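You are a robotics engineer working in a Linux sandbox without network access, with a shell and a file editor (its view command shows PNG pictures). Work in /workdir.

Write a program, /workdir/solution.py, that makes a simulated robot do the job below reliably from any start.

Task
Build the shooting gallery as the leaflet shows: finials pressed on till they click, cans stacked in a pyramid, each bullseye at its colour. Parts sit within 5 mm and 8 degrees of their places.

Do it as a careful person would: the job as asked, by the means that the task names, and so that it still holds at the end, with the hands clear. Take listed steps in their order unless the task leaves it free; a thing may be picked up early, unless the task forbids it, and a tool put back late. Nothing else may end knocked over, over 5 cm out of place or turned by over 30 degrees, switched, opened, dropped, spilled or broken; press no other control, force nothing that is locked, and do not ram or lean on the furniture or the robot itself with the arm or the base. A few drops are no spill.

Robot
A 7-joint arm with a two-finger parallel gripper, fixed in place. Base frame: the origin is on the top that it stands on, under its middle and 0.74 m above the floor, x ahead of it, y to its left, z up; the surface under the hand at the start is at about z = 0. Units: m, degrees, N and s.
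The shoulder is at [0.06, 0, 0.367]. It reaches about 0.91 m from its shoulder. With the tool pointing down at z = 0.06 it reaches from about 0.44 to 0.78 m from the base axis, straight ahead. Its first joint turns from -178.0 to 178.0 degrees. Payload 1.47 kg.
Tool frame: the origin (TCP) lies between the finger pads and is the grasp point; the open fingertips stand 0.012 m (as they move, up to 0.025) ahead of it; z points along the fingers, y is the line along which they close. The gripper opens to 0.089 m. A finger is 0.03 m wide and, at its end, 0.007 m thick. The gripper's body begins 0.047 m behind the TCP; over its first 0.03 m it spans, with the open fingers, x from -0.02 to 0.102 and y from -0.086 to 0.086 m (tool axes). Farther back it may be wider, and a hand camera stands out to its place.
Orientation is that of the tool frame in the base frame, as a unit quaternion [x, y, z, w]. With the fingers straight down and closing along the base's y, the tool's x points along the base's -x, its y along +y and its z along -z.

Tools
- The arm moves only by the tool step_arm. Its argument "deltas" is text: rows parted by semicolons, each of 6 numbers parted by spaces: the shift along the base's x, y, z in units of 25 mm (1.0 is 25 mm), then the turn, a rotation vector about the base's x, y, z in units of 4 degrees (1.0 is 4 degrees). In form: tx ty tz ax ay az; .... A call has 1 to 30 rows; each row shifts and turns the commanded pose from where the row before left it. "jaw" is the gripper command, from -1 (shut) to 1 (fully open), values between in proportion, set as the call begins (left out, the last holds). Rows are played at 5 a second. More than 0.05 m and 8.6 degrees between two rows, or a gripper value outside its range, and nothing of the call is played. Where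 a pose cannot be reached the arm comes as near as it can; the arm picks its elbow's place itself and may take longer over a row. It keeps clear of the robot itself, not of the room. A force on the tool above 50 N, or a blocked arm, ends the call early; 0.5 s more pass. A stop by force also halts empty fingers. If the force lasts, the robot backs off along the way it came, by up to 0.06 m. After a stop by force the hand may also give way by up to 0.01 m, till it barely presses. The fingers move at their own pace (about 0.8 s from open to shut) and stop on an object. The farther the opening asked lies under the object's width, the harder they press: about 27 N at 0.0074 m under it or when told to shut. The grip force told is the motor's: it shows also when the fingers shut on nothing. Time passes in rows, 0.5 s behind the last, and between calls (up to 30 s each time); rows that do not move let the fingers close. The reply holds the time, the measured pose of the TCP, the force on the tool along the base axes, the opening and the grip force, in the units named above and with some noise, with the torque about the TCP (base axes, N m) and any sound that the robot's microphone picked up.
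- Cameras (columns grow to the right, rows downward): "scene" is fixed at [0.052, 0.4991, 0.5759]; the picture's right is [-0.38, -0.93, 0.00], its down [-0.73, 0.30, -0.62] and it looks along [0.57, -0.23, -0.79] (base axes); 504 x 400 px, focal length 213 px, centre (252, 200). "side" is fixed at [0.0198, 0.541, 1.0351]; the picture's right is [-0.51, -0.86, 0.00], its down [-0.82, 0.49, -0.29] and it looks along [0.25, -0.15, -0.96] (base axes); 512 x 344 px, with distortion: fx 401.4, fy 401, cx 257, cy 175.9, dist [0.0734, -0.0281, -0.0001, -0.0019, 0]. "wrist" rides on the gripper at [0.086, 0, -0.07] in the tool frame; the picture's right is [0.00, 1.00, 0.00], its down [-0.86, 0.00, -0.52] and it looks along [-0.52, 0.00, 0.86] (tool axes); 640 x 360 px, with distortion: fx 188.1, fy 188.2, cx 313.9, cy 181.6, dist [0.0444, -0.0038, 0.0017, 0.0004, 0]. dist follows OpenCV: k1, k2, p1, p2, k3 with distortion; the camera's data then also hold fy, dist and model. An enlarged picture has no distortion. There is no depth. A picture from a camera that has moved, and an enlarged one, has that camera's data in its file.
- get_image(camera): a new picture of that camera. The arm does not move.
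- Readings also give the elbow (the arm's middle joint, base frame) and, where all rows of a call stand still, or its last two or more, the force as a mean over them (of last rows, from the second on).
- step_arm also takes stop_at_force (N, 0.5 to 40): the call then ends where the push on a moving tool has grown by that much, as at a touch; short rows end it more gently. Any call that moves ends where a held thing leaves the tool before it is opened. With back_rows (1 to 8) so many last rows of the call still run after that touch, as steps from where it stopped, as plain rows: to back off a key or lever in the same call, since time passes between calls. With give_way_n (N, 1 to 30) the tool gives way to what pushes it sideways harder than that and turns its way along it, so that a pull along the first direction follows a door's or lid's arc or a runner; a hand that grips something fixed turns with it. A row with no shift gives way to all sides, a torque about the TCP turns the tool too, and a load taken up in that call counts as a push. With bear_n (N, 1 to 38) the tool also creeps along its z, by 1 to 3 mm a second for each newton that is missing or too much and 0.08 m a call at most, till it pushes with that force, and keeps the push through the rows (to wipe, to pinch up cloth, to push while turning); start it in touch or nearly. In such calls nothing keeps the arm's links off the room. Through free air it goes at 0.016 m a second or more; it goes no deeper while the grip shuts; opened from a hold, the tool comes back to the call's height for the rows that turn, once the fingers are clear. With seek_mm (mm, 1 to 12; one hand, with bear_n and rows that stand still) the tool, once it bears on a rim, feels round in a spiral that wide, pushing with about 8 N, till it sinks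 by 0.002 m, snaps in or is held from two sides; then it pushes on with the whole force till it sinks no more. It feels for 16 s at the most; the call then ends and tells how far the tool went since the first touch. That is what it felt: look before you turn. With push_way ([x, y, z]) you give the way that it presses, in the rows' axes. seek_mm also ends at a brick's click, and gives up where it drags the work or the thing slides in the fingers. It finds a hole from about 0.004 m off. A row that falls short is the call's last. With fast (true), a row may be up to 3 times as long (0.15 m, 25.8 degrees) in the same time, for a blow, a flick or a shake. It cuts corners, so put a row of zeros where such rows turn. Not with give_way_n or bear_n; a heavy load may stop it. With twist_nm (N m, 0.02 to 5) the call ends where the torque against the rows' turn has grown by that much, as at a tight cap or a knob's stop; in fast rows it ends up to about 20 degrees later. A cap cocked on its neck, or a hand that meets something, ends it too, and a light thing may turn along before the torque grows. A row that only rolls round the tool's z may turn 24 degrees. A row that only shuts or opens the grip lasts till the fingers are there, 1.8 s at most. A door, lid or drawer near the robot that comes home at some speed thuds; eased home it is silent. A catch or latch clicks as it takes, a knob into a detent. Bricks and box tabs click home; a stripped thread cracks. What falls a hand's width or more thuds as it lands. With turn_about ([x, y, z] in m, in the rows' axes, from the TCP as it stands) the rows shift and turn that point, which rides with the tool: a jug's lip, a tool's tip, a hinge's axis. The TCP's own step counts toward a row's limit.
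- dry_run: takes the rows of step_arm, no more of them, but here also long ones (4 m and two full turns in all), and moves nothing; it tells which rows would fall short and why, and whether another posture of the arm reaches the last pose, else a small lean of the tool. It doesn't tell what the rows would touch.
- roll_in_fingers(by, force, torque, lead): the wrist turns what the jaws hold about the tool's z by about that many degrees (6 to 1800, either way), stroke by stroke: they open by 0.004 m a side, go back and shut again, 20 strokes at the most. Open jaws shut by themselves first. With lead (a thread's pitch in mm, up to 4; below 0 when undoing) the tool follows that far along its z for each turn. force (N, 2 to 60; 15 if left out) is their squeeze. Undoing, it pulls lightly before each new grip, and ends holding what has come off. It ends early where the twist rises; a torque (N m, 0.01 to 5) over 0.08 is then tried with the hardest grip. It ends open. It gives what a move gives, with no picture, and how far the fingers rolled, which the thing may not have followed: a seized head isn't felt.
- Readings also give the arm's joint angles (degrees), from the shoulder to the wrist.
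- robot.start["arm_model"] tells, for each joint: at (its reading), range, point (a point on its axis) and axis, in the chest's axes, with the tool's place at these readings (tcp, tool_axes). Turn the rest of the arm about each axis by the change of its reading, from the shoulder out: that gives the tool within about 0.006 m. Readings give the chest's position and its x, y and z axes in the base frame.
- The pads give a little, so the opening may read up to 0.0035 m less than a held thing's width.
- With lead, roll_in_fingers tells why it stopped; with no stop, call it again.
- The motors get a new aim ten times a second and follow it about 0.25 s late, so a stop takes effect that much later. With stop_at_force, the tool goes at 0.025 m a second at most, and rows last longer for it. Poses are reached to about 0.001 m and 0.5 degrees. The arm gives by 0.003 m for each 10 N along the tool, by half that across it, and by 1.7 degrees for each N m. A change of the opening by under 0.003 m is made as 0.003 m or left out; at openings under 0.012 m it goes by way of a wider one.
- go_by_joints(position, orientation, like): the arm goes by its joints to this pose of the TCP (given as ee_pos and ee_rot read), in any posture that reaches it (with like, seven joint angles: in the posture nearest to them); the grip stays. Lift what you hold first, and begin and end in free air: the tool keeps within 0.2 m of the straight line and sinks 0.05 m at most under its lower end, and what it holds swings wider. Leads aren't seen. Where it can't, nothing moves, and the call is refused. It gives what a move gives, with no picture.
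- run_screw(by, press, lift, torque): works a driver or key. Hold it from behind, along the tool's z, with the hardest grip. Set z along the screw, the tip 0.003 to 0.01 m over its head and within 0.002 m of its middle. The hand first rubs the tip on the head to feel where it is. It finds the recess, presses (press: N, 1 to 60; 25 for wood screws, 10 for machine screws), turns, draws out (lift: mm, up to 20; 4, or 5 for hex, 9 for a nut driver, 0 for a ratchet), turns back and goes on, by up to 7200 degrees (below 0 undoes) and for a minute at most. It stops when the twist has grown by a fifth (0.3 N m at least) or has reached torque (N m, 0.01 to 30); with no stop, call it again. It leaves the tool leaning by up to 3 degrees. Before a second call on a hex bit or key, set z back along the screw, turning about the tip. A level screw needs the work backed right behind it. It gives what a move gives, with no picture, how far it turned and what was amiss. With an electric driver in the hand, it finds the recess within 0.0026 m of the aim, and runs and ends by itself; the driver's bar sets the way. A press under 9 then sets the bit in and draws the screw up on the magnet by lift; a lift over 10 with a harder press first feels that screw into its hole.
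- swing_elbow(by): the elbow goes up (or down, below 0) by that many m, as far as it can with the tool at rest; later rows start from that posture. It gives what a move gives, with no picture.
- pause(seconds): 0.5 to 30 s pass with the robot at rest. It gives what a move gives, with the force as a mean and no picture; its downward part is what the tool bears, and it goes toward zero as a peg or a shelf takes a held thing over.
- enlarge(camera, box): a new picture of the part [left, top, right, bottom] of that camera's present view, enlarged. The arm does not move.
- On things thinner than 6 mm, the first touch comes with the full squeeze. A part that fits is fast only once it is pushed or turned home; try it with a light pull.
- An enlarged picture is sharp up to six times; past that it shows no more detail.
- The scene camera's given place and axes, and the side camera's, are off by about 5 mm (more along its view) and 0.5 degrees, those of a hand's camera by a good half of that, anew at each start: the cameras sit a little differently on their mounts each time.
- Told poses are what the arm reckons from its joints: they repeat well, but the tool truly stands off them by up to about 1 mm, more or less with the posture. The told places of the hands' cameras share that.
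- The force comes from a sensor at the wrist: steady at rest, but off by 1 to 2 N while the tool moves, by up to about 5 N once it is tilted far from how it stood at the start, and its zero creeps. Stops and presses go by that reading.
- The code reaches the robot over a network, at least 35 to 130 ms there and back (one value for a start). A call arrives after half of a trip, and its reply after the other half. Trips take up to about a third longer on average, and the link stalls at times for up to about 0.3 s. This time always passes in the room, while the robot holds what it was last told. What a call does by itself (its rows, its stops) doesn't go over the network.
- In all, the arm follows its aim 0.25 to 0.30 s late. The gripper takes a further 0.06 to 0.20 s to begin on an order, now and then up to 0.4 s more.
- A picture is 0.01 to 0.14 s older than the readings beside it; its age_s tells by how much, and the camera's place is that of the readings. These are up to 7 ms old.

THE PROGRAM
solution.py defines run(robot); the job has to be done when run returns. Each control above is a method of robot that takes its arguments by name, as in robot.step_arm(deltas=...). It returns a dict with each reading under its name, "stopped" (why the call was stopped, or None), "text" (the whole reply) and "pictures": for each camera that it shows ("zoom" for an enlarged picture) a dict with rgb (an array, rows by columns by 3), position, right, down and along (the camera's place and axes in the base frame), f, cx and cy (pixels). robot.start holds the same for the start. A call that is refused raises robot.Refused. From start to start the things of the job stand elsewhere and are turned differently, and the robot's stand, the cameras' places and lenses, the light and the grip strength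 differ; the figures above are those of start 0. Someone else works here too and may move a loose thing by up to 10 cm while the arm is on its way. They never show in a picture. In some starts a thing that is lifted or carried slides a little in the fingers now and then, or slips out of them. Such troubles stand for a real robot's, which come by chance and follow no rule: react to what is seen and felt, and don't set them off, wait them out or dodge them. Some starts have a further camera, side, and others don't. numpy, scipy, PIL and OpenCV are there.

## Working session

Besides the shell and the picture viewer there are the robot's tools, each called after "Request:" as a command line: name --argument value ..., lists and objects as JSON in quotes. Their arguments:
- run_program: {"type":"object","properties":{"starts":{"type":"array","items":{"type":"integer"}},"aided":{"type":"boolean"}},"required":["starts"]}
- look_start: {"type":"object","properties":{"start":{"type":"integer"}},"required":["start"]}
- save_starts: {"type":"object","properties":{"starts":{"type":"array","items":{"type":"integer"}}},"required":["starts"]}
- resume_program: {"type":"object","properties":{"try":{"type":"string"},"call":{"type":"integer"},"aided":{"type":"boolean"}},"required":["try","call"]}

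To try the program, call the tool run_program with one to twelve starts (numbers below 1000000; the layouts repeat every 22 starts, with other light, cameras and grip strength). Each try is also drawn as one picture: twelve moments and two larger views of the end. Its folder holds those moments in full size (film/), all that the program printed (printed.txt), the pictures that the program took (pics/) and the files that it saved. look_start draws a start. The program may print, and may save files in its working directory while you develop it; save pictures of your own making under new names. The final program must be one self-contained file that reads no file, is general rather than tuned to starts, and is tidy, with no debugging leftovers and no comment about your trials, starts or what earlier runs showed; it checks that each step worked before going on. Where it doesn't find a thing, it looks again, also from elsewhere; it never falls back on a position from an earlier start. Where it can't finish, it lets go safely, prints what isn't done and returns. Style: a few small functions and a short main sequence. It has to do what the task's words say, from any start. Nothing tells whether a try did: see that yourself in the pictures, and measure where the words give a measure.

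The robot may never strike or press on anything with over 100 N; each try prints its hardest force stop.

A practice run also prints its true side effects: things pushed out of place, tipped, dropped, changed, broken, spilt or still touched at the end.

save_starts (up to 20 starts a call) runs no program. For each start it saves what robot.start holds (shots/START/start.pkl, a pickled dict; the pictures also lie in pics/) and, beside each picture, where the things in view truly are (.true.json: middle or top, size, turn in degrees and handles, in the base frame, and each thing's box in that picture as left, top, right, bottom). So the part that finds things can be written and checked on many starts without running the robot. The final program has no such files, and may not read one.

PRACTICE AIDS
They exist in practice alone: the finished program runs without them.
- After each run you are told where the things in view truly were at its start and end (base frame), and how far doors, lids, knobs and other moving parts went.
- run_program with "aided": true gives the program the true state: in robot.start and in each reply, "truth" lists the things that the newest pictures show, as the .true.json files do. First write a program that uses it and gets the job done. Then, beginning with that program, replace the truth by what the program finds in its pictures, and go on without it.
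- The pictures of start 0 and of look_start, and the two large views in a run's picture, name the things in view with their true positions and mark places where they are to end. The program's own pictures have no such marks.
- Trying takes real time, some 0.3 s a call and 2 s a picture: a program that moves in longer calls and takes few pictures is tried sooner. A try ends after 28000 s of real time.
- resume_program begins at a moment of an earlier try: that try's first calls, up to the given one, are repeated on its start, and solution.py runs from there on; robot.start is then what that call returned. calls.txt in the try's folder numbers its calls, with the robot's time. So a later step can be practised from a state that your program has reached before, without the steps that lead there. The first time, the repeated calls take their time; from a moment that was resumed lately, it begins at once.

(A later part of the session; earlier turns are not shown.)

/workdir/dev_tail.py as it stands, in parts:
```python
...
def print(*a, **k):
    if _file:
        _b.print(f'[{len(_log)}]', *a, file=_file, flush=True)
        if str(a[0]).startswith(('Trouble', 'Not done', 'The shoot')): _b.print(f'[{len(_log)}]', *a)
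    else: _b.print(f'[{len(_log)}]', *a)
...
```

Request:
run_program --starts '[99,92,100,101,93,96,97,102]'

```text
start 99: the program ran to its end; ended at 1500 s after 813 calls; force stops 0; side effects: none; picture: runs/028_start99/film.png
truly, at the start (base frame, m): grooved post middle [0.423, 0.605, 0.086], turned -90.0 degrees; grooved post middle [0.423, 0.185, 0.086], turned 90.0 degrees; green back slat middle [0.41, 0.395, 0.029], turned -90.0 degrees; teal back slat middle [0.313, 0.73, 0.029], turned 0.0 degrees; blue back slat middle [0.45, 0.395, 0.029], turned -90.0 degrees; red roof beam middle [0.313, 0.06, 0.017], turned 0.0 degrees; yellow bullseye middle [0.223, 0.67, 0.043], turned -90.0 degrees; red bullseye middle [0.323, 0.598, 0.043], turned -90.0 degrees; blue bullseye middle [0.323, 0.67, 0.043], turned -90.0 degrees; green bullseye middle [0.223, 0.598, 0.043], turned -90.0 degrees; orange toy can middle [0.368, 0.199, 0.025], turned -94.0 degrees; orange toy can middle [0.32, 0.165, 0.025], turned 46.0 degrees; orange toy can middle [0.275, 0.213, 0.025], turned -141.0 degrees; orange toy can middle [0.293, 0.104, 0.025], turned 72.0 degrees; orange toy can middle [0.208, 0.192, 0.025], turned -90.0 degrees; orange toy can middle [0.208, 0.126, 0.025], turned -90.0 degrees
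truly, at the end (base frame, m): grooved post middle [0.342, 0.275, 0.089], turned 90.0 degrees; grooved post middle [0.342, 0.515, 0.089], turned -90.0 degrees; green back slat middle [0.342, 0.396, 0.047], turned -90.0 degrees; teal back slat middle [0.342, 0.395, 0.083], turned 90.0 degrees; blue back slat middle [0.342, 0.396, 0.119], turned -90.0 degrees; red roof beam middle [0.341, 0.396, 0.145], turned 90.0 degrees; yellow bullseye middle [0.236, 0.486, 0.046], turned -90.0 degrees; red bullseye middle [0.236, 0.425, 0.046], turned -90.0 degrees; blue bullseye middle [0.236, 0.365, 0.046], turned -90.0 degrees; green bullseye middle [0.235, 0.306, 0.046], turned -90.0 degrees; orange toy can middle [0.286, 0.395, 0.061], turned 36.0 degrees; orange toy can middle [0.286, 0.381, 0.089], turned 66.0 degrees; orange toy can middle [0.285, 0.366, 0.061], turned 153.0 degrees; orange toy can middle [0.285, 0.396, 0.117], turned 53.0 degrees; orange toy can middle [0.286, 0.424, 0.061], turned -50.0 degrees; orange toy can middle [0.286, 0.41, 0.089], turned 0.0 degrees
[69] Trouble with the wood post: the arm was stopped in row 10: the held thing left the tool
[484] Trouble with the orange can: the arm was stopped in row 5: the held thing left the tool
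[813] The shooting gallery is built.
calls 813 pictures 156 real s 1034

start 92: the program ran to its end; ended at 1146 s after 631 calls; force stops 0; side effects: none; picture: runs/028_start92/film.png
truly, at the start (base frame, m): grooved post middle [0.605, -0.373, 0.086], turned -180.0 degrees; grooved post middle [0.185, -0.373, 0.086], turned 0.0 degrees; green back slat middle [0.395, -0.36, 0.029], turned 180.0 degrees; teal back slat middle [0.73, -0.263, 0.029], turned -90.0 degrees; blue back slat middle [0.395, -0.4, 0.029], turned 180.0 degrees; red roof beam middle [0.06, -0.263, 0.017], turned -90.0 degrees; yellow bullseye middle [0.67, -0.173, 0.043], turned 180.0 degrees; red bullseye middle [0.598, -0.273, 0.043], turned 180.0 degrees; blue bullseye middle [0.67, -0.273, 0.043], turned 180.0 degrees; green bullseye middle [0.598, -0.173, 0.043], turned 180.0 degrees; orange toy can middle [0.18, -0.318, 0.025], turned 58.0 degrees; orange toy can middle [0.121, -0.348, 0.025], turned -93.0 degrees; orange toy can middle [0.192, -0.228, 0.025], turned 180.0 degrees; orange toy can middle [0.126, -0.228, 0.025], turned 180.0 degrees; orange toy can middle [0.192, -0.158, 0.025], turned 180.0 degrees; orange toy can middle [0.126, -0.158, 0.025], turned 180.0 degrees
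truly, at the end (base frame, m): grooved post middle [0.515, -0.292, 0.089], turned 180.0 degrees; grooved post middle [0.275, -0.292, 0.089], turned 0.0 degrees; green back slat middle [0.396, -0.292, 0.047], turned -180.0 degrees; teal back slat middle [0.395, -0.292, 0.083], turned 0.0 degrees; blue back slat middle [0.396, -0.292, 0.119], turned -180.0 degrees; red roof beam middle [0.395, -0.292, 0.145], turned 0.0 degrees; yellow bullseye middle [0.485, -0.186, 0.046], turned 180.0 degrees; red bullseye middle [0.425, -0.186, 0.046], turned -180.0 degrees; blue bullseye middle [0.366, -0.186, 0.046], turned -180.0 degrees; green bullseye middle [0.305, -0.186, 0.046], turned -180.0 degrees; orange toy can middle [0.424, -0.237, 0.061], turned -172.0 degrees; orange toy can middle [0.395, -0.236, 0.117], turned -94.0 degrees; orange toy can middle [0.366, -0.237, 0.061], turned -20.0 degrees; orange toy can middle [0.381, -0.237, 0.089], turned -40.0 degrees; orange toy can middle [0.395, -0.237, 0.061], turned -40.0 degrees; orange toy can middle [0.41, -0.236, 0.089], turned -80.0 degrees
[631] The shooting gallery is built.
calls 631 pictures 100 real s 706

start 100: the program ran to its end; ended at 1156 s after 615 calls; force stops 0; side effects: none; picture: runs/028_start100/film.png
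truly, at the start (base frame, m): grooved post middle [0.366, 0.232, 0.086], turned -45.0 degrees; grooved post middle [0.663, -0.065, 0.086], turned 135.0 degrees; green back slat middle [0.506, 0.074, 0.029], turned -45.0 degrees; teal back slat middle [0.2, 0.243, 0.029], turned 45.0 degrees; blue back slat middle [0.534, 0.103, 0.029], turned -45.0 degrees; red roof beam middle [0.674, -0.231, 0.017], turned 45.0 degrees; yellow bullseye middle [0.179, 0.136, 0.043], turned -45.0 degrees; red bullseye middle [0.301, 0.156, 0.043], turned -45.0 degrees; blue bullseye middle [0.25, 0.207, 0.043], turned -45.0 degrees; green bullseye middle [0.23, 0.086, 0.043], turned -45.0 degrees; orange toy can middle [0.605, -0.113, 0.025], turned -45.0 degrees; orange toy can middle [0.652, -0.16, 0.025], turned -45.0 degrees; orange toy can middle [0.556, -0.163, 0.025], turned -45.0 degrees; orange toy can middle [0.602, -0.209, 0.025], turned -45.0 degrees; orange toy can middle [0.506, -0.212, 0.025], turned -45.0 degrees; orange toy can middle [0.553, -0.259, 0.025], turned -45.0 degrees
truly, at the end (base frame, m): grooved post middle [0.372, 0.111, 0.089], turned -45.0 degrees; grooved post middle [0.543, -0.059, 0.089], turned 135.0 degrees; green back slat middle [0.459, 0.025, 0.047], turned -45.0 degrees; teal back slat middle [0.458, 0.027, 0.083], turned -45.0 degrees; blue back slat middle [0.458, 0.026, 0.119], turned -45.0 degrees; red roof beam middle [0.457, 0.025, 0.145], turned -45.0 degrees; yellow bullseye middle [0.319, 0.014, 0.046], turned 135.0 degrees; red bullseye middle [0.362, -0.028, 0.046], turned -45.0 degrees; blue bullseye middle [0.404, -0.071, 0.046], turned 135.0 degrees; green bullseye middle [0.446, -0.113, 0.046], turned -45.0 degrees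; orange toy can middle [0.419, -0.012, 0.061], turned -24.0 degrees; orange toy can middle [0.429, -0.023, 0.089], turned -16.0 degrees; orange toy can middle [0.397, 0.007, 0.061], turned 15.0 degrees; orange toy can middle [0.408, -0.003, 0.089], turned 25.0 degrees; orange toy can middle [0.439, -0.033, 0.061], turned -155.0 degrees; orange toy can middle [0.418, -0.014, 0.117], turned 35.0 degrees
[615] The shooting gallery is built.
calls 615 pictures 98 real s 698

start 101: the program ran to its end; ended at 1302 s after 678 calls; force stops 0; side effects: none; picture: runs/028_start101/film.png
truly, at the start (base frame, m): grooved post middle [0.555, -0.423, 0.086], turned -180.0 degrees; grooved post middle [0.135, -0.423, 0.086], turned 0.0 degrees; green back slat middle [0.345, -0.41, 0.029], turned -180.0 degrees; teal back slat middle [0.68, -0.313, 0.029], turned -90.0 degrees; blue back slat middle [0.345, -0.45, 0.029], turned -180.0 degrees; red roof beam middle [0.01, -0.313, 0.017], turned -90.0 degrees; yellow bullseye middle [0.62, -0.223, 0.043], turned -180.0 degrees; red bullseye middle [0.548, -0.323, 0.043], turned -180.0 degrees; blue bullseye middle [0.62, -0.323, 0.043], turned -180.0 degrees; green bullseye middle [0.548, -0.223, 0.043], turned -180.0 degrees; orange toy can middle [0.142, -0.348, 0.025], turned -180.0 degrees; orange toy can middle [0.056, -0.323, 0.025], turned -67.0 degrees; orange toy can middle [0.156, -0.253, 0.025], turned -54.0 degrees; orange toy can middle [0.076, -0.278, 0.025], turned -180.0 degrees; orange toy can middle [0.142, -0.208, 0.025], turned -180.0 degrees; orange toy can middle [0.076, -0.208, 0.025], turned -180.0 degrees
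truly, at the end (base frame, m): grooved post middle [0.465, -0.342, 0.089], turned 180.0 degrees; grooved post middle [0.225, -0.342, 0.089], turned 0.0 degrees; green back slat middle [0.345, -0.342, 0.047], turned -180.0 degrees; teal back slat middle [0.346, -0.343, 0.083], turned 0.0 degrees; blue back slat middle [0.346, -0.343, 0.119], turned 180.0 degrees; red roof beam middle [0.345, -0.342, 0.145], turned 0.0 degrees; yellow bullseye middle [0.435, -0.236, 0.046], turned -180.0 degrees; red bullseye middle [0.375, -0.236, 0.046], turned -180.0 degrees; blue bullseye middle [0.315, -0.236, 0.046], turned 0.0 degrees; green bullseye middle [0.255, -0.236, 0.046], turned 180.0 degrees; orange toy can middle [0.345, -0.286, 0.061], turned -50.0 degrees; orange toy can middle [0.345, -0.286, 0.117], turned -67.0 degrees; orange toy can middle [0.316, -0.287, 0.061], turned 126.0 degrees; orange toy can middle [0.329, -0.286, 0.089], turned -110.0 degrees; orange toy can middle [0.374, -0.285, 0.061], turned -49.0 degrees; orange toy can middle [0.36, -0.286, 0.089], turned -61.0 degrees
[678] The shooting gallery is built.
calls 678 pictures 107 real s 821

start 93: the program ran to its end; ended at 1308 s after 674 calls; force stops 0; side effects: none; picture: runs/028_start93/film.png
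truly, at the start (base frame, m): grooved post middle [0.366, 0.232, 0.086], turned -45.0 degrees; grooved post middle [0.663, -0.065, 0.086], turned 135.0 degrees; green back slat middle [0.506, 0.074, 0.029], turned -45.0 degrees; teal back slat middle [0.2, 0.243, 0.029], turned 45.0 degrees; blue back slat middle [0.534, 0.103, 0.029], turned -45.0 degrees; red roof beam middle [0.674, -0.231, 0.017], turned 45.0 degrees; yellow bullseye middle [0.179, 0.136, 0.043], turned -45.0 degrees; red bullseye middle [0.301, 0.156, 0.043], turned -45.0 degrees; blue bullseye middle [0.25, 0.207, 0.043], turned -45.0 degrees; green bullseye middle [0.23, 0.086, 0.043], turned -45.0 degrees; orange toy can middle [0.605, -0.113, 0.025], turned -45.0 degrees; orange toy can middle [0.68, -0.163, 0.025], turned -4.0 degrees; orange toy can middle [0.556, -0.163, 0.025], turned -45.0 degrees; orange toy can middle [0.618, -0.209, 0.025], turned 122.0 degrees; orange toy can middle [0.506, -0.212, 0.025], turned -45.0 degrees; orange toy can middle [0.553, -0.259, 0.025], turned -45.0 degrees
truly, at the end (base frame, m): grooved post middle [0.372, 0.111, 0.089], turned -45.0 degrees; grooved post middle [0.542, -0.059, 0.089], turned 135.0 degrees; green back slat middle [0.458, 0.025, 0.047], turned -45.0 degrees; teal back slat middle [0.457, 0.027, 0.083], turned -45.0 degrees; blue back slat middle [0.457, 0.026, 0.119], turned -45.0 degrees; red roof beam middle [0.457, 0.026, 0.145], turned -45.0 degrees; yellow bullseye middle [0.318, 0.015, 0.046], turned 135.0 degrees; red bullseye middle [0.361, -0.028, 0.046], turned -45.0 degrees; blue bullseye middle [0.403, -0.07, 0.046], turned 135.0 degrees; green bullseye middle [0.446, -0.112, 0.046], turned -45.0 degrees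; orange toy can middle [0.418, -0.012, 0.061], turned -35.0 degrees; orange toy can middle [0.419, -0.014, 0.117], turned 56.0 degrees; orange toy can middle [0.398, 0.008, 0.061], turned 16.0 degrees; orange toy can middle [0.428, -0.024, 0.089], turned -8.0 degrees; orange toy can middle [0.438, -0.034, 0.061], turned -154.0 degrees; orange toy can middle [0.409, -0.002, 0.089], turned 25.0 degrees
[674] The shooting gallery is built.
calls 674 pictures 112 real s 825

start 96: the program ran to its end; ended at 1340 s after 736 calls; force stops 0; side effects: none; picture: runs/028_start96/film.png
truly, at the start (base frame, m): grooved post middle [0.727, 0.129, 0.086], turned -135.0 degrees; grooved post middle [0.43, -0.168, 0.086], turned 45.0 degrees; green back slat middle [0.569, -0.011, 0.029], turned -135.0 degrees; teal back slat middle [0.738, 0.295, 0.029], turned -45.0 degrees; blue back slat middle [0.597, -0.039, 0.029], turned -135.0 degrees; red roof beam middle [0.264, -0.179, 0.017], turned -45.0 degrees; yellow bullseye middle [0.632, 0.316, 0.043], turned -135.0 degrees; red bullseye middle [0.651, 0.194, 0.043], turned -135.0 degrees; blue bullseye middle [0.702, 0.245, 0.043], turned -135.0 degrees; green bullseye middle [0.581, 0.265, 0.043], turned -135.0 degrees; orange toy can middle [0.455, -0.115, 0.025], turned 148.0 degrees; orange toy can middle [0.354, -0.106, 0.025], turned -58.0 degrees; orange toy can middle [0.325, -0.031, 0.025], turned 42.0 degrees; orange toy can middle [0.301, -0.132, 0.025], turned -131.0 degrees; orange toy can middle [0.283, -0.011, 0.025], turned -135.0 degrees; orange toy can middle [0.236, -0.058, 0.025], turned -135.0 degrees
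truly, at the end (base frame, m): grooved post middle [0.606, 0.122, 0.089], turned -135.0 degrees; grooved post middle [0.436, -0.047, 0.089], turned 45.0 degrees; green back slat middle [0.521, 0.038, 0.047], turned -135.0 degrees; teal back slat middle [0.521, 0.037, 0.083], turned 45.0 degrees; blue back slat middle [0.521, 0.038, 0.119], turned -135.0 degrees; red roof beam middle [0.522, 0.038, 0.145], turned 45.0 degrees; yellow bullseye middle [0.51, 0.177, 0.046], turned -135.0 degrees; red bullseye middle [0.467, 0.134, 0.046], turned -135.0 degrees; blue bullseye middle [0.425, 0.092, 0.046], turned -134.0 degrees; green bullseye middle [0.383, 0.049, 0.046], turned -135.0 degrees; orange toy can middle [0.461, 0.056, 0.061], turned -72.0 degrees; orange toy can middle [0.502, 0.098, 0.061], turned 62.0 degrees; orange toy can middle [0.481, 0.077, 0.117], turned 28.0 degrees; orange toy can middle [0.472, 0.067, 0.089], turned 9.0 degrees; orange toy can middle [0.481, 0.076, 0.061], turned -95.0 degrees; orange toy can middle [0.492, 0.087, 0.089], turned -105.0 degrees
[412] Trouble with the orange can: it is not where it should be
[736] The shooting gallery is built.
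calls 736 pictures 123 real s 869

start 97: the program ran to its end; ended at 1181 s after 630 calls; force stops 0; side effects: none; picture: runs/028_start97/film.png
truly, at the start (base frame, m): grooved post middle [0.366, 0.232, 0.086], turned -45.0 degrees; grooved post middle [0.663, -0.065, 0.086], turned 135.0 degrees; green back slat middle [0.506, 0.074, 0.029], turned -45.0 degrees; teal back slat middle [0.2, 0.243, 0.029], turned 45.0 degrees; blue back slat middle [0.534, 0.103, 0.029], turned -45.0 degrees; red roof beam middle [0.674, -0.231, 0.017], turned 45.0 degrees; yellow bullseye middle [0.179, 0.136, 0.043], turned -45.0 degrees; red bullseye middle [0.301, 0.156, 0.043], turned -45.0 degrees; blue bullseye middle [0.25, 0.207, 0.043], turned -45.0 degrees; green bullseye middle [0.23, 0.086, 0.043], turned -45.0 degrees; orange toy can middle [0.615, -0.117, 0.025], turned -101.0 degrees; orange toy can middle [0.65, -0.175, 0.025], turned -82.0 degrees; orange toy can middle [0.556, -0.163, 0.025], turned -45.0 degrees; orange toy can middle [0.602, -0.209, 0.025], turned -45.0 degrees; orange toy can middle [0.506, -0.212, 0.025], turned -45.0 degrees; orange toy can middle [0.553, -0.259, 0.025], turned -45.0 degrees
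truly, at the end (base frame, m): grooved post middle [0.372, 0.111, 0.089], turned -45.0 degrees; grooved post middle [0.543, -0.059, 0.089], turned 135.0 degrees; green back slat middle [0.457, 0.026, 0.047], turned -45.0 degrees; teal back slat middle [0.458, 0.026, 0.083], turned -45.0 degrees; blue back slat middle [0.458, 0.027, 0.119], turned -45.0 degrees; red roof beam middle [0.458, 0.026, 0.145], turned -45.0 degrees; yellow bullseye middle [0.319, 0.015, 0.046], turned 135.0 degrees; red bullseye middle [0.361, -0.028, 0.046], turned -44.0 degrees; blue bullseye middle [0.404, -0.07, 0.046], turned 136.0 degrees; green bullseye middle [0.447, -0.112, 0.046], turned -45.0 degrees; orange toy can middle [0.438, -0.033, 0.061], turned -101.0 degrees; orange toy can middle [0.418, -0.013, 0.117], turned -21.0 degrees; orange toy can middle [0.397, 0.007, 0.061], turned 16.0 degrees; orange toy can middle [0.407, -0.003, 0.089], turned 26.0 degrees; orange toy can middle [0.418, -0.013, 0.061], turned -16.0 degrees; orange toy can middle [0.429, -0.023, 0.089], turned -25.0 degrees
[630] The shooting gallery is built.
calls 630 pictures 100 real s 735

start 102: the program ran to its end; ended at 1233 s after 632 calls; force stops 0; side effects: none; picture: runs/028_start102/film.png
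truly, at the start (base frame, m): grooved post middle [0.555, -0.423, 0.086], turned -180.0 degrees; grooved post middle [0.135, -0.423, 0.086], turned 0.0 degrees; green back slat middle [0.345, -0.41, 0.029], turned 180.0 degrees; teal back slat middle [0.68, -0.313, 0.029], turned -90.0 degrees; blue back slat middle [0.345, -0.45, 0.029], turned 180.0 degrees; red roof beam middle [0.01, -0.313, 0.017], turned -90.0 degrees; yellow bullseye middle [0.62, -0.223, 0.043], turned 180.0 degrees; red bullseye middle [0.548, -0.323, 0.043], turned 180.0 degrees; blue bullseye middle [0.62, -0.323, 0.043], turned 180.0 degrees; green bullseye middle [0.548, -0.223, 0.043], turned 180.0 degrees; orange toy can middle [0.142, -0.348, 0.025], turned 180.0 degrees; orange toy can middle [0.088, -0.378, 0.025], turned 170.0 degrees; orange toy can middle [0.142, -0.278, 0.025], turned 180.0 degrees; orange toy can middle [0.053, -0.289, 0.025], turned 99.0 degrees; orange toy can middle [0.142, -0.208, 0.025], turned 180.0 degrees; orange toy can middle [0.076, -0.208, 0.025], turned 180.0 degrees
truly, at the end (base frame, m): grooved post middle [0.465, -0.343, 0.089], turned -180.0 degrees; grooved post middle [0.226, -0.343, 0.089], turned 0.0 degrees; green back slat middle [0.346, -0.343, 0.047], turned -180.0 degrees; teal back slat middle [0.345, -0.342, 0.083], turned 0.0 degrees; blue back slat middle [0.345, -0.342, 0.119], turned -180.0 degrees; red roof beam middle [0.346, -0.342, 0.145], turned 0.0 degrees; yellow bullseye middle [0.436, -0.237, 0.046], turned -180.0 degrees; red bullseye middle [0.375, -0.236, 0.046], turned -180.0 degrees; blue bullseye middle [0.316, -0.237, 0.046], turned 0.0 degrees; green bullseye middle [0.256, -0.237, 0.046], turned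 -180.0 degrees; orange toy can middle [0.316, -0.287, 0.061], turned 160.0 degrees; orange toy can middle [0.331, -0.287, 0.089], turned 160.0 degrees; orange toy can middle [0.374, -0.288, 0.061], turned -77.0 degrees; orange toy can middle [0.346, -0.286, 0.117], turned 99.0 degrees; orange toy can middle [0.345, -0.288, 0.061], turned -140.0 degrees; orange toy can middle [0.359, -0.287, 0.089], turned -60.0 degrees
[297] Trouble with the orange can: it is not where it should be
[632] The shooting gallery is built.
calls 632 pictures 115 real s 763
```

```bash
cd /workdir; cp -r src src_v6; cat > chk.sh <<'EOF'
#!/bin/bash
# chk.sh runprefix : odd events, clicks, worst results
for d in runs/$1_*; do
  echo "== $d snaps $(grep -c "'heard': 'snap" $d/log.txt) $(python3 - $d <<'PY'
import re,sys
import numpy as np
w={}
for l in open(sys.argv[1]+'/log.txt'):
    m=re.search(r'RESULT (\w+) (\w+) \[(.*)\]',l)
    if m:
        e=np.array(m[3].split(),float); w.setdefault(m[1],[]).append((np.linalg.norm(e[:3]),np.linalg.norm(e[3:])))
print(' '.join('%s %.1f/%.1f'%(k,*np.max(v,0)) for k,v in w.items()))
PY
)"
  grep -E '^\[[0-9]+\] +!|REFUSED|Error' $d/log.txt | grep -v "'heard': 'snap'}" | cut -c1-170 | head -${2:-6}
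done
EOF
chmod +x chk.sh; ./chk.sh 028
```

```text
== runs/028_start100 snaps 2 post 1.1/0.6 slat 1.1/1.9 beam 0.8/0.2 finial 0.5/0.4 can 1.7/0.0 bullseye 2.4/1.5
== runs/028_start101 snaps 2 post 0.7/0.5 slat 1.9/2.6 beam 0.5/0.3 finial 1.0/0.5 can 1.7/0.0 bullseye 1.5/1.3
== runs/028_start102 snaps 2 post 1.1/0.8 slat 0.9/2.1 beam 0.3/0.2 finial 0.5/0.4 can 2.0/0.0 bullseye 1.5/1.5
[584]   ! step_arm {'stopped': 'stopped in row 5: it sank and bears again, or is held from two sides; ', 'the tool went since the first touch': '[0.0, -0.0016, -0.0002]'}
== runs/028_start92 snaps 2 post 0.5/0.7 slat 0.4/2.2 beam 0.6/0.3 finial 0.4/0.5 can 0.7/0.0 bullseye 2.4/1.6
== runs/028_start93 snaps 2 post 1.3/0.9 slat 0.3/1.7 beam 0.6/0.4 finial 0.6/0.5 can 1.1/0.0 bullseye 2.5/1.3
== runs/028_start96 snaps 2 post 0.8/0.6 slat 0.6/2.1 beam 0.4/0.3 finial 0.4/0.6 can 0.9/0.0 bullseye 2.6/1.9
== runs/028_start97 snaps 2 post 0.8/0.5 slat 0.8/2.7 beam 0.4/0.7 finial 0.9/0.4 can 0.9/0.0 bullseye 1.5/2.2
[612]   ! step_arm {'stopped': 'stopped in row 5: it sank and bears again, or is held from two sides; ', 'the tool went since the first touch': '[-0.0021, 0.0037, -0.0141
== runs/028_start99 snaps 2 post 0.7/0.5 slat 1.0/2.2 beam 0.8/0.2 finial 0.4/0.6 can 1.0/0.0 bullseye 1.8/1.6
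[69]   ! step_arm {'stopped': 'stopped in row 10: the held thing left the tool; the commanded pose is'}
[484]   ! step_arm {'stopped': 'stopped in row 5: the held thing left the tool; the commanded pose is '}
```

View /workdir/runs/028_start99/film.png

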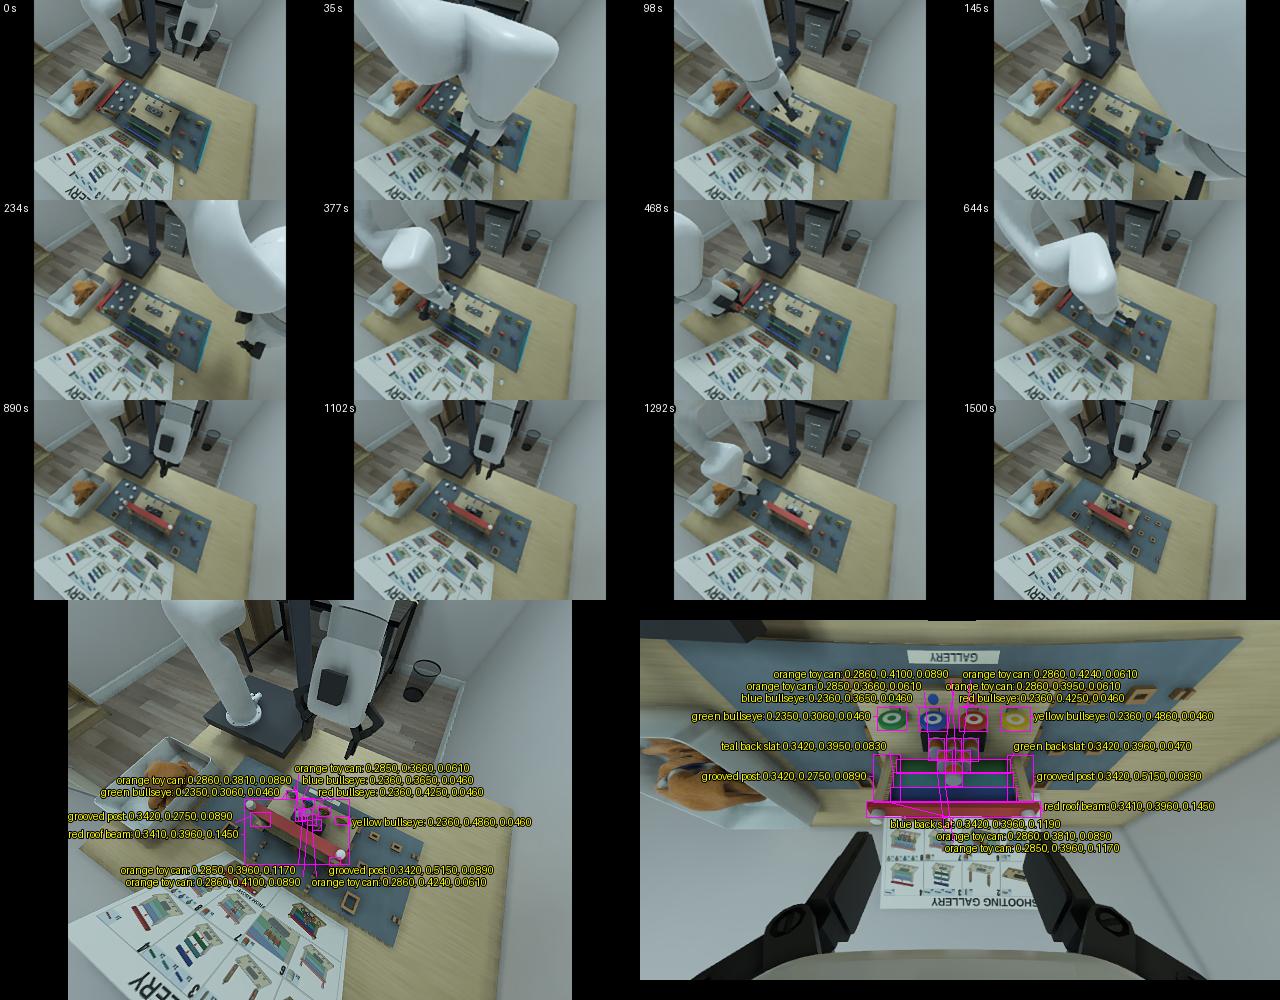

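Request:
run_program --starts '[103,104,105,106,107,108,109,110]'

```text
start 103: the program ran to its end; ended at 1102 s after 570 calls; force stops 0; side effects: none; picture: runs/029_start103/film.png
truly, at the start (base frame, m): grooved post middle [0.605, -0.373, 0.086], turned -180.0 degrees; grooved post middle [0.185, -0.373, 0.086], turned 0.0 degrees; green back slat middle [0.395, -0.36, 0.029], turned 180.0 degrees; teal back slat middle [0.73, -0.263, 0.029], turned -90.0 degrees; blue back slat middle [0.395, -0.4, 0.029], turned 180.0 degrees; red roof beam middle [0.06, -0.263, 0.017], turned -90.0 degrees; yellow bullseye middle [0.67, -0.173, 0.043], turned 180.0 degrees; red bullseye middle [0.598, -0.273, 0.043], turned 180.0 degrees; blue bullseye middle [0.67, -0.273, 0.043], turned 180.0 degrees; green bullseye middle [0.598, -0.173, 0.043], turned 180.0 degrees; orange toy can middle [0.192, -0.298, 0.025], turned 180.0 degrees; orange toy can middle [0.142, -0.305, 0.025], turned 88.0 degrees; orange toy can middle [0.192, -0.228, 0.025], turned 180.0 degrees; orange toy can middle [0.126, -0.228, 0.025], turned 180.0 degrees; orange toy can middle [0.192, -0.158, 0.025], turned 180.0 degrees; orange toy can middle [0.126, -0.158, 0.025], turned 180.0 degrees
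truly, at the end (base frame, m): grooved post middle [0.515, -0.292, 0.089], turned -180.0 degrees; grooved post middle [0.275, -0.292, 0.089], turned 0.0 degrees; green back slat middle [0.396, -0.292, 0.047], turned -180.0 degrees; teal back slat middle [0.395, -0.292, 0.083], turned 0.0 degrees; blue back slat middle [0.396, -0.292, 0.119], turned -180.0 degrees; red roof beam middle [0.396, -0.291, 0.145], turned 0.0 degrees; yellow bullseye middle [0.486, -0.186, 0.046], turned -180.0 degrees; red bullseye middle [0.426, -0.186, 0.046], turned -180.0 degrees; blue bullseye middle [0.365, -0.186, 0.046], turned -180.0 degrees; green bullseye middle [0.305, -0.186, 0.046], turned 180.0 degrees; orange toy can middle [0.395, -0.237, 0.061], turned 20.0 degrees; orange toy can middle [0.38, -0.236, 0.089], turned 118.0 degrees; orange toy can middle [0.366, -0.236, 0.061], turned -19.0 degrees; orange toy can middle [0.41, -0.236, 0.089], turned -80.0 degrees; orange toy can middle [0.425, -0.236, 0.061], turned -140.0 degrees; orange toy can middle [0.395, -0.236, 0.117], turned -100.0 degrees
[570] The shooting gallery is built.
calls 570 pictures 98 real s 756

start 104: the program ran to its end; ended at 1265 s after 667 calls; force stops 0; side effects: none; picture: runs/029_start104/film.png
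truly, at the start (base frame, m): grooved post middle [0.366, 0.232, 0.086], turned -45.0 degrees; grooved post middle [0.663, -0.065, 0.086], turned 135.0 degrees; green back slat middle [0.506, 0.074, 0.029], turned -45.0 degrees; teal back slat middle [0.2, 0.243, 0.029], turned 45.0 degrees; blue back slat middle [0.534, 0.103, 0.029], turned -45.0 degrees; red roof beam middle [0.674, -0.231, 0.017], turned 45.0 degrees; yellow bullseye middle [0.179, 0.136, 0.043], turned -45.0 degrees; red bullseye middle [0.301, 0.156, 0.043], turned -45.0 degrees; blue bullseye middle [0.25, 0.207, 0.043], turned -45.0 degrees; green bullseye middle [0.23, 0.086, 0.043], turned -45.0 degrees; orange toy can middle [0.605, -0.113, 0.025], turned -45.0 degrees; orange toy can middle [0.652, -0.16, 0.025], turned -45.0 degrees; orange toy can middle [0.556, -0.163, 0.025], turned -45.0 degrees; orange toy can middle [0.602, -0.209, 0.025], turned -45.0 degrees; orange toy can middle [0.506, -0.212, 0.025], turned -45.0 degrees; orange toy can middle [0.553, -0.259, 0.025], turned -45.0 degrees
truly, at the end (base frame, m): grooved post middle [0.372, 0.111, 0.089], turned -45.0 degrees; grooved post middle [0.543, -0.059, 0.089], turned 135.0 degrees; green back slat middle [0.458, 0.025, 0.047], turned -45.0 degrees; teal back slat middle [0.457, 0.027, 0.083], turned -45.0 degrees; blue back slat middle [0.458, 0.026, 0.119], turned -45.0 degrees; red roof beam middle [0.457, 0.026, 0.145], turned -45.0 degrees; yellow bullseye middle [0.319, 0.015, 0.046], turned 136.0 degrees; red bullseye middle [0.361, -0.028, 0.046], turned -45.0 degrees; blue bullseye middle [0.404, -0.07, 0.046], turned 135.0 degrees; green bullseye middle [0.446, -0.113, 0.046], turned -45.0 degrees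; orange toy can middle [0.419, -0.014, 0.061], turned -144.0 degrees; orange toy can middle [0.428, -0.024, 0.089], turned -15.0 degrees; orange toy can middle [0.398, 0.007, 0.061], turned 16.0 degrees; orange toy can middle [0.407, -0.004, 0.089], turned 25.0 degrees; orange toy can middle [0.439, -0.034, 0.061], turned -155.0 degrees; orange toy can middle [0.418, -0.014, 0.117], turned 35.0 degrees
[352] Trouble with the orange can: it is not where it should be
[667] The shooting gallery is built.
calls 667 pictures 116 real s 879

start 105: the program ran to its end; ended at 1216 s after 634 calls; force stops 0; side effects: none; picture: runs/029_start105/film.png
truly, at the start (base frame, m): grooved post middle [0.605, -0.373, 0.086], turned -180.0 degrees; grooved post middle [0.185, -0.373, 0.086], turned 0.0 degrees; green back slat middle [0.395, -0.36, 0.029], turned 180.0 degrees; teal back slat middle [0.73, -0.263, 0.029], turned -90.0 degrees; blue back slat middle [0.395, -0.4, 0.029], turned 180.0 degrees; red roof beam middle [0.06, -0.263, 0.017], turned -90.0 degrees; yellow bullseye middle [0.67, -0.173, 0.043], turned 180.0 degrees; red bullseye middle [0.598, -0.273, 0.043], turned 180.0 degrees; blue bullseye middle [0.67, -0.273, 0.043], turned 180.0 degrees; green bullseye middle [0.598, -0.173, 0.043], turned 180.0 degrees; orange toy can middle [0.233, -0.359, 0.025], turned -170.0 degrees; orange toy can middle [0.13, -0.311, 0.025], turned 109.0 degrees; orange toy can middle [0.215, -0.202, 0.025], turned -19.0 degrees; orange toy can middle [0.124, -0.25, 0.025], turned 76.0 degrees; orange toy can middle [0.192, -0.158, 0.025], turned 180.0 degrees; orange toy can middle [0.126, -0.158, 0.025], turned 180.0 degrees
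truly, at the end (base frame, m): grooved post middle [0.515, -0.292, 0.089], turned -180.0 degrees; grooved post middle [0.275, -0.293, 0.089], turned 0.0 degrees; green back slat middle [0.395, -0.292, 0.047], turned -180.0 degrees; teal back slat middle [0.395, -0.292, 0.083], turned 0.0 degrees; blue back slat middle [0.396, -0.292, 0.119], turned -180.0 degrees; red roof beam middle [0.396, -0.292, 0.145], turned 0.0 degrees; yellow bullseye middle [0.485, -0.186, 0.046], turned -180.0 degrees; red bullseye middle [0.425, -0.186, 0.046], turned 180.0 degrees; blue bullseye middle [0.365, -0.186, 0.046], turned -180.0 degrees; green bullseye middle [0.304, -0.187, 0.046], turned 180.0 degrees; orange toy can middle [0.395, -0.237, 0.061], turned -111.0 degrees; orange toy can middle [0.38, -0.237, 0.089], turned 149.0 degrees; orange toy can middle [0.366, -0.237, 0.061], turned 52.0 degrees; orange toy can middle [0.394, -0.235, 0.117], turned 76.0 degrees; orange toy can middle [0.423, -0.236, 0.061], turned -140.0 degrees; orange toy can middle [0.409, -0.237, 0.089], turned -70.0 degrees
[381] Trouble with the orange can: it is not where it should be
[634] The shooting gallery is built.
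calls 634 pictures 118 real s 858

start 106: the program ran to its end; ended at 1113 s after 599 calls; force stops 0; side effects: none; picture: runs/029_start106/film.png
truly, at the start (base frame, m): grooved post middle [0.505, -0.423, 0.086], turned -180.0 degrees; grooved post middle [0.085, -0.423, 0.086], turned 0.0 degrees; green back slat middle [0.295, -0.41, 0.029], turned 180.0 degrees; teal back slat middle [0.63, -0.313, 0.029], turned -90.0 degrees; blue back slat middle [0.295, -0.45, 0.029], turned 180.0 degrees; red roof beam middle [-0.04, -0.313, 0.017], turned -90.0 degrees; yellow bullseye middle [0.57, -0.223, 0.043], turned 180.0 degrees; red bullseye middle [0.498, -0.323, 0.043], turned 180.0 degrees; blue bullseye middle [0.57, -0.323, 0.043], turned 180.0 degrees; green bullseye middle [0.498, -0.223, 0.043], turned 180.0 degrees; orange toy can middle [0.105, -0.327, 0.025], turned -123.0 degrees; orange toy can middle [0.051, -0.334, 0.025], turned 70.0 degrees; orange toy can middle [0.078, -0.282, 0.025], turned 94.0 degrees; orange toy can middle [0.008, -0.278, 0.025], turned -111.0 degrees; orange toy can middle [0.092, -0.208, 0.025], turned 180.0 degrees; orange toy can middle [0.026, -0.208, 0.025], turned 180.0 degrees
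truly, at the end (base frame, m): grooved post middle [0.415, -0.342, 0.089], turned -180.0 degrees; grooved post middle [0.175, -0.342, 0.089], turned 0.0 degrees; green back slat middle [0.295, -0.342, 0.047], turned 180.0 degrees; teal back slat middle [0.295, -0.342, 0.083], turned 0.0 degrees; blue back slat middle [0.295, -0.342, 0.119], turned 180.0 degrees; red roof beam middle [0.295, -0.342, 0.145], turned 0.0 degrees; yellow bullseye middle [0.386, -0.236, 0.046], turned 180.0 degrees; red bullseye middle [0.325, -0.235, 0.046], turned 180.0 degrees; blue bullseye middle [0.265, -0.235, 0.046], turned 0.0 degrees; green bullseye middle [0.205, -0.235, 0.046], turned 180.0 degrees; orange toy can middle [0.266, -0.286, 0.061], turned -134.0 degrees; orange toy can middle [0.28, -0.286, 0.089], turned 69.0 degrees; orange toy can middle [0.295, -0.287, 0.061], turned -116.0 degrees; orange toy can middle [0.295, -0.285, 0.117], turned -101.0 degrees; orange toy can middle [0.324, -0.286, 0.061], turned -140.0 degrees; orange toy can middle [0.31, -0.286, 0.089], turned -49.0 degrees
[599] The shooting gallery is built.
calls 599 pictures 98 real s 797

start 107: the program ran to its end; ended at 1131 s after 593 calls; force stops 0; side effects: none; picture: runs/029_start107/film.png
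truly, at the start (base frame, m): grooved post middle [0.505, -0.423, 0.086], turned -180.0 degrees; grooved post middle [0.085, -0.423, 0.086], turned 0.0 degrees; green back slat middle [0.295, -0.41, 0.029], turned 180.0 degrees; teal back slat middle [0.63, -0.313, 0.029], turned -90.0 degrees; blue back slat middle [0.295, -0.45, 0.029], turned 180.0 degrees; red roof beam middle [-0.04, -0.313, 0.017], turned -90.0 degrees; yellow bullseye middle [0.57, -0.223, 0.043], turned 180.0 degrees; red bullseye middle [0.498, -0.323, 0.043], turned 180.0 degrees; blue bullseye middle [0.57, -0.323, 0.043], turned 180.0 degrees; green bullseye middle [0.498, -0.223, 0.043], turned 180.0 degrees; orange toy can middle [0.109, -0.356, 0.025], turned 38.0 degrees; orange toy can middle [0.026, -0.348, 0.025], turned 180.0 degrees; orange toy can middle [0.092, -0.278, 0.025], turned 180.0 degrees; orange toy can middle [0.045, -0.303, 0.025], turned 74.0 degrees; orange toy can middle [0.092, -0.208, 0.025], turned 180.0 degrees; orange toy can middle [0.026, -0.208, 0.025], turned 180.0 degrees
truly, at the end (base frame, m): grooved post middle [0.415, -0.342, 0.089], turned -180.0 degrees; grooved post middle [0.175, -0.342, 0.089], turned 0.0 degrees; green back slat middle [0.296, -0.342, 0.047], turned 180.0 degrees; teal back slat middle [0.296, -0.342, 0.083], turned 0.0 degrees; blue back slat middle [0.295, -0.342, 0.119], turned 180.0 degrees; red roof beam middle [0.294, -0.343, 0.145], turned 0.0 degrees; yellow bullseye middle [0.385, -0.236, 0.046], turned 180.0 degrees; red bullseye middle [0.325, -0.236, 0.046], turned 180.0 degrees; blue bullseye middle [0.266, -0.236, 0.046], turned 0.0 degrees; green bullseye middle [0.206, -0.236, 0.046], turned -180.0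 degrees; orange toy can middle [0.266, -0.286, 0.061], turned 8.0 degrees; orange toy can middle [0.31, -0.286, 0.089], turned -50.0 degrees; orange toy can middle [0.295, -0.287, 0.061], turned 1.0 degrees; orange toy can middle [0.281, -0.286, 0.089], turned 134.0 degrees; orange toy can middle [0.325, -0.286, 0.061], turned -50.0 degrees; orange toy can middle [0.295, -0.285, 0.117], turned -170.0 degrees
[593] The shooting gallery is built.
calls 593 pictures 98 real s 776

start 108: the program ran to its end; ended at 1203 s after 644 calls; force stops 0; side effects: none; picture: runs/029_start108/film.png
truly, at the start (base frame, m): grooved post middle [0.605, -0.373, 0.086], turned -180.0 degrees; grooved post middle [0.185, -0.373, 0.086], turned 0.0 degrees; green back slat middle [0.395, -0.36, 0.029], turned 180.0 degrees; teal back slat middle [0.73, -0.263, 0.029], turned -90.0 degrees; blue back slat middle [0.395, -0.4, 0.029], turned 180.0 degrees; red roof beam middle [0.057, -0.381, 0.017], turned 94.0 degrees; yellow bullseye middle [0.67, -0.173, 0.043], turned 180.0 degrees; red bullseye middle [0.598, -0.273, 0.043], turned 180.0 degrees; blue bullseye middle [0.67, -0.273, 0.043], turned 180.0 degrees; green bullseye middle [0.598, -0.173, 0.043], turned 180.0 degrees; orange toy can middle [0.192, -0.298, 0.025], turned 180.0 degrees; orange toy can middle [0.126, -0.298, 0.025], turned 180.0 degrees; orange toy can middle [0.192, -0.228, 0.025], turned 180.0 degrees; orange toy can middle [0.126, -0.228, 0.025], turned 180.0 degrees; orange toy can middle [0.192, -0.158, 0.025], turned 180.0 degrees; orange toy can middle [0.126, -0.158, 0.025], turned 180.0 degrees
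truly, at the end (base frame, m): grooved post middle [0.515, -0.292, 0.089], turned -180.0 degrees; grooved post middle [0.275, -0.292, 0.089], turned 0.0 degrees; green back slat middle [0.395, -0.293, 0.047], turned -180.0 degrees; teal back slat middle [0.395, -0.292, 0.083], turned 0.0 degrees; blue back slat middle [0.395, -0.292, 0.119], turned -180.0 degrees; red roof beam middle [0.396, -0.293, 0.145], turned 180.0 degrees; yellow bullseye middle [0.485, -0.186, 0.046], turned -180.0 degrees; red bullseye middle [0.425, -0.186, 0.046], turned 180.0 degrees; blue bullseye middle [0.365, -0.186, 0.046], turned -180.0 degrees; green bullseye middle [0.305, -0.186, 0.046], turned -180.0 degrees; orange toy can middle [0.396, -0.237, 0.061], turned -40.0 degrees; orange toy can middle [0.41, -0.237, 0.089], turned -60.0 degrees; orange toy can middle [0.366, -0.237, 0.061], turned -20.0 degrees; orange toy can middle [0.381, -0.237, 0.089], turned -40.0 degrees; orange toy can middle [0.425, -0.236, 0.061], turned -140.0 degrees; orange toy can middle [0.395, -0.235, 0.117], turned 160.0 degrees
[185] Trouble with the blue slat: the arm was stopped in row 8: the held thing left the tool
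[644] The shooting gallery is built.
calls 644 pictures 116 real s 853

start 109: the program ran to its end; ended at 1394 s after 725 calls; force stops 0; side effects: none; picture: runs/029_start109/film.png
truly, at the start (base frame, m): grooved post middle [0.655, -0.373, 0.086], turned -180.0 degrees; grooved post middle [0.235, -0.373, 0.086], turned 0.0 degrees; green back slat middle [0.445, -0.36, 0.029], turned 180.0 degrees; teal back slat middle [0.78, -0.263, 0.029], turned -90.0 degrees; blue back slat middle [0.445, -0.4, 0.029], turned 180.0 degrees; red roof beam middle [0.11, -0.263, 0.017], turned -90.0 degrees; yellow bullseye middle [0.72, -0.173, 0.043], turned 180.0 degrees; red bullseye middle [0.648, -0.273, 0.043], turned 180.0 degrees; blue bullseye middle [0.72, -0.273, 0.043], turned 180.0 degrees; green bullseye middle [0.648, -0.173, 0.043], turned 180.0 degrees; orange toy can middle [0.255, -0.308, 0.025], turned 68.0 degrees; orange toy can middle [0.176, -0.298, 0.025], turned 180.0 degrees; orange toy can middle [0.242, -0.228, 0.025], turned 180.0 degrees; orange toy can middle [0.189, -0.226, 0.025], turned -84.0 degrees; orange toy can middle [0.242, -0.158, 0.025], turned 180.0 degrees; orange toy can middle [0.176, -0.158, 0.025], turned 180.0 degrees
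truly, at the end (base frame, m): grooved post middle [0.565, -0.292, 0.089], turned -180.0 degrees; grooved post middle [0.325, -0.293, 0.089], turned 0.0 degrees; green back slat middle [0.445, -0.292, 0.047], turned -180.0 degrees; teal back slat middle [0.444, -0.292, 0.083], turned 0.0 degrees; blue back slat middle [0.445, -0.292, 0.119], turned -180.0 degrees; red roof beam middle [0.446, -0.293, 0.145], turned 0.0 degrees; yellow bullseye middle [0.535, -0.186, 0.046], turned -180.0 degrees; red bullseye middle [0.475, -0.186, 0.046], turned 180.0 degrees; blue bullseye middle [0.415, -0.187, 0.046], turned -180.0 degrees; green bullseye middle [0.354, -0.187, 0.046], turned -180.0 degrees; orange toy can middle [0.445, -0.237, 0.117], turned -174.0 degrees; orange toy can middle [0.43, -0.236, 0.089], turned 160.0 degrees; orange toy can middle [0.415, -0.237, 0.061], turned -140.0 degrees; orange toy can middle [0.473, -0.237, 0.061], turned 37.0 degrees; orange toy can middle [0.444, -0.236, 0.061], turned -139.0 degrees; orange toy can middle [0.459, -0.237, 0.089], turned -93.0 degrees
[336] Trouble with the orange can: the arm was stopped in row 22: the held thing left the tool
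[725] The shooting gallery is built.
calls 725 pictures 137 real s 1028

start 110: the program ran to its end; ended at 1611 s after 844 calls; force stops 0; side effects: none; picture: runs/029_start110/film.png
truly, at the start (base frame, m): grooved post middle [0.423, 0.605, 0.086], turned -90.0 degrees; grooved post middle [0.423, 0.185, 0.086], turned 90.0 degrees; green back slat middle [0.41, 0.395, 0.029], turned -90.0 degrees; teal back slat middle [0.313, 0.73, 0.029], turned 0.0 degrees; blue back slat middle [0.45, 0.395, 0.029], turned -90.0 degrees; red roof beam middle [0.313, 0.06, 0.017], turned 0.0 degrees; yellow bullseye middle [0.223, 0.67, 0.043], turned -90.0 degrees; red bullseye middle [0.323, 0.598, 0.043], turned -90.0 degrees; blue bullseye middle [0.323, 0.67, 0.043], turned -90.0 degrees; green bullseye middle [0.223, 0.598, 0.043], turned -90.0 degrees; orange toy can middle [0.334, 0.203, 0.025], turned -13.0 degrees; orange toy can middle [0.342, 0.104, 0.025], turned -89.0 degrees; orange toy can middle [0.258, 0.217, 0.025], turned 163.0 degrees; orange toy can middle [0.278, 0.126, 0.025], turned -90.0 degrees; orange toy can middle [0.208, 0.192, 0.025], turned -90.0 degrees; orange toy can middle [0.208, 0.126, 0.025], turned -90.0 degrees
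truly, at the end (base frame, m): grooved post middle [0.342, 0.515, 0.089], turned -90.0 degrees; grooved post middle [0.342, 0.275, 0.089], turned 90.0 degrees; green back slat middle [0.342, 0.395, 0.047], turned -90.0 degrees; teal back slat middle [0.341, 0.395, 0.083], turned 90.0 degrees; blue back slat middle [0.342, 0.395, 0.119], turned -90.0 degrees; red roof beam middle [0.342, 0.396, 0.145], turned 90.0 degrees; yellow bullseye middle [0.236, 0.486, 0.046], turned -90.0 degrees; red bullseye middle [0.235, 0.426, 0.046], turned -91.0 degrees; blue bullseye middle [0.236, 0.366, 0.046], turned -90.0 degrees; green bullseye middle [0.235, 0.306, 0.046], turned -90.0 degrees; orange toy can middle [0.286, 0.396, 0.061], turned 136.0 degrees; orange toy can middle [0.286, 0.395, 0.117], turned -19.0 degrees; orange toy can middle [0.286, 0.367, 0.061], turned -128.0 degrees; orange toy can middle [0.286, 0.381, 0.089], turned 60.0 degrees; orange toy can middle [0.286, 0.423, 0.061], turned -49.0 degrees; orange toy can middle [0.286, 0.409, 0.089], turned -1.0 degrees
[235] Trouble with the blue slat: there is no free way for the hand
[289] Trouble with the blue slat: there is no free way for the hand
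[342] Trouble with the blue slat: there is no free way for the hand
[399] Trouble with the blue slat: there is no free way for the hand
[844] The shooting gallery is built.
calls 844 pictures 189 real s 1177
```

```bash
cd /workdir; ./chk.sh 029
```

```text
== runs/029_start103 snaps 2 post 0.9/0.5 slat 0.8/2.1 beam 0.3/0.3 finial 0.8/0.4 can 1.2/0.0 bullseye 1.6/1.4
[551]   ! step_arm {'stopped': 'stopped in row 5: it sank and bears again, or is held from two sides; ', 'the tool went since the first touch': '[-0.0006, -0.0003, -0.013
== runs/029_start104 snaps 2 post 1.6/0.6 slat 0.7/1.9 beam 1.0/0.7 finial 1.0/0.5 can 1.6/0.0 bullseye 2.6/1.3
== runs/029_start105 snaps 2 post 0.9/0.6 slat 0.7/1.8 beam 0.2/0.1 finial 0.7/0.3 can 1.2/0.0 bullseye 1.4/1.3
[591]   ! step_arm {'stopped': 'stopped in row 5: it sank and bears again, or is held from two sides; ', 'the tool went since the first touch': '[-0.0025, -0.0032, -0.000
== runs/029_start106 snaps 2 post 1.4/0.8 slat 1.8/2.2 beam 0.5/0.4 finial 1.5/0.7 can 1.1/0.0 bullseye 1.5/1.0
== runs/029_start107 snaps 2 post 1.2/0.9 slat 2.1/2.4 beam 0.6/0.3 finial 0.6/0.6 can 1.4/0.0 bullseye 1.4/1.3
== runs/029_start108 snaps 2 post 1.2/0.4 slat 1.3/2.0 beam 0.5/0.3 finial 0.7/0.4 can 0.8/0.0 bullseye 1.8/1.3
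[185]   ! step_arm {'stopped': 'stopped in row 8: the held thing left the tool; the commanded pose is '}
== runs/029_start109 snaps 2 post 0.5/1.0 slat 1.1/2.2 beam 0.5/0.5 finial 0.6/0.4 can 1.3/0.0 bullseye 1.8/1.4
[51] REFUSED go_by_joints it found no way there; nothing moved
[336]   ! step_arm {'stopped': 'stopped in row 22: the held thing left the tool; the commanded pose is', 'heard': 'thud'}
[380] REFUSED go_by_joints it found no way there; nothing moved
[682]   ! step_arm {'stopped': 'stopped in row 5: it sank and bears again, or is held from two sides; ', 'the tool went since the first touch': '[-0.0053, 0.0008, -0.0001
== runs/029_start110 snaps 2 post 0.7/0.8 slat 1.0/2.2 beam 0.6/0.2 finial 0.6/0.5 can 1.4/0.0 bullseye 1.7/1.8
```

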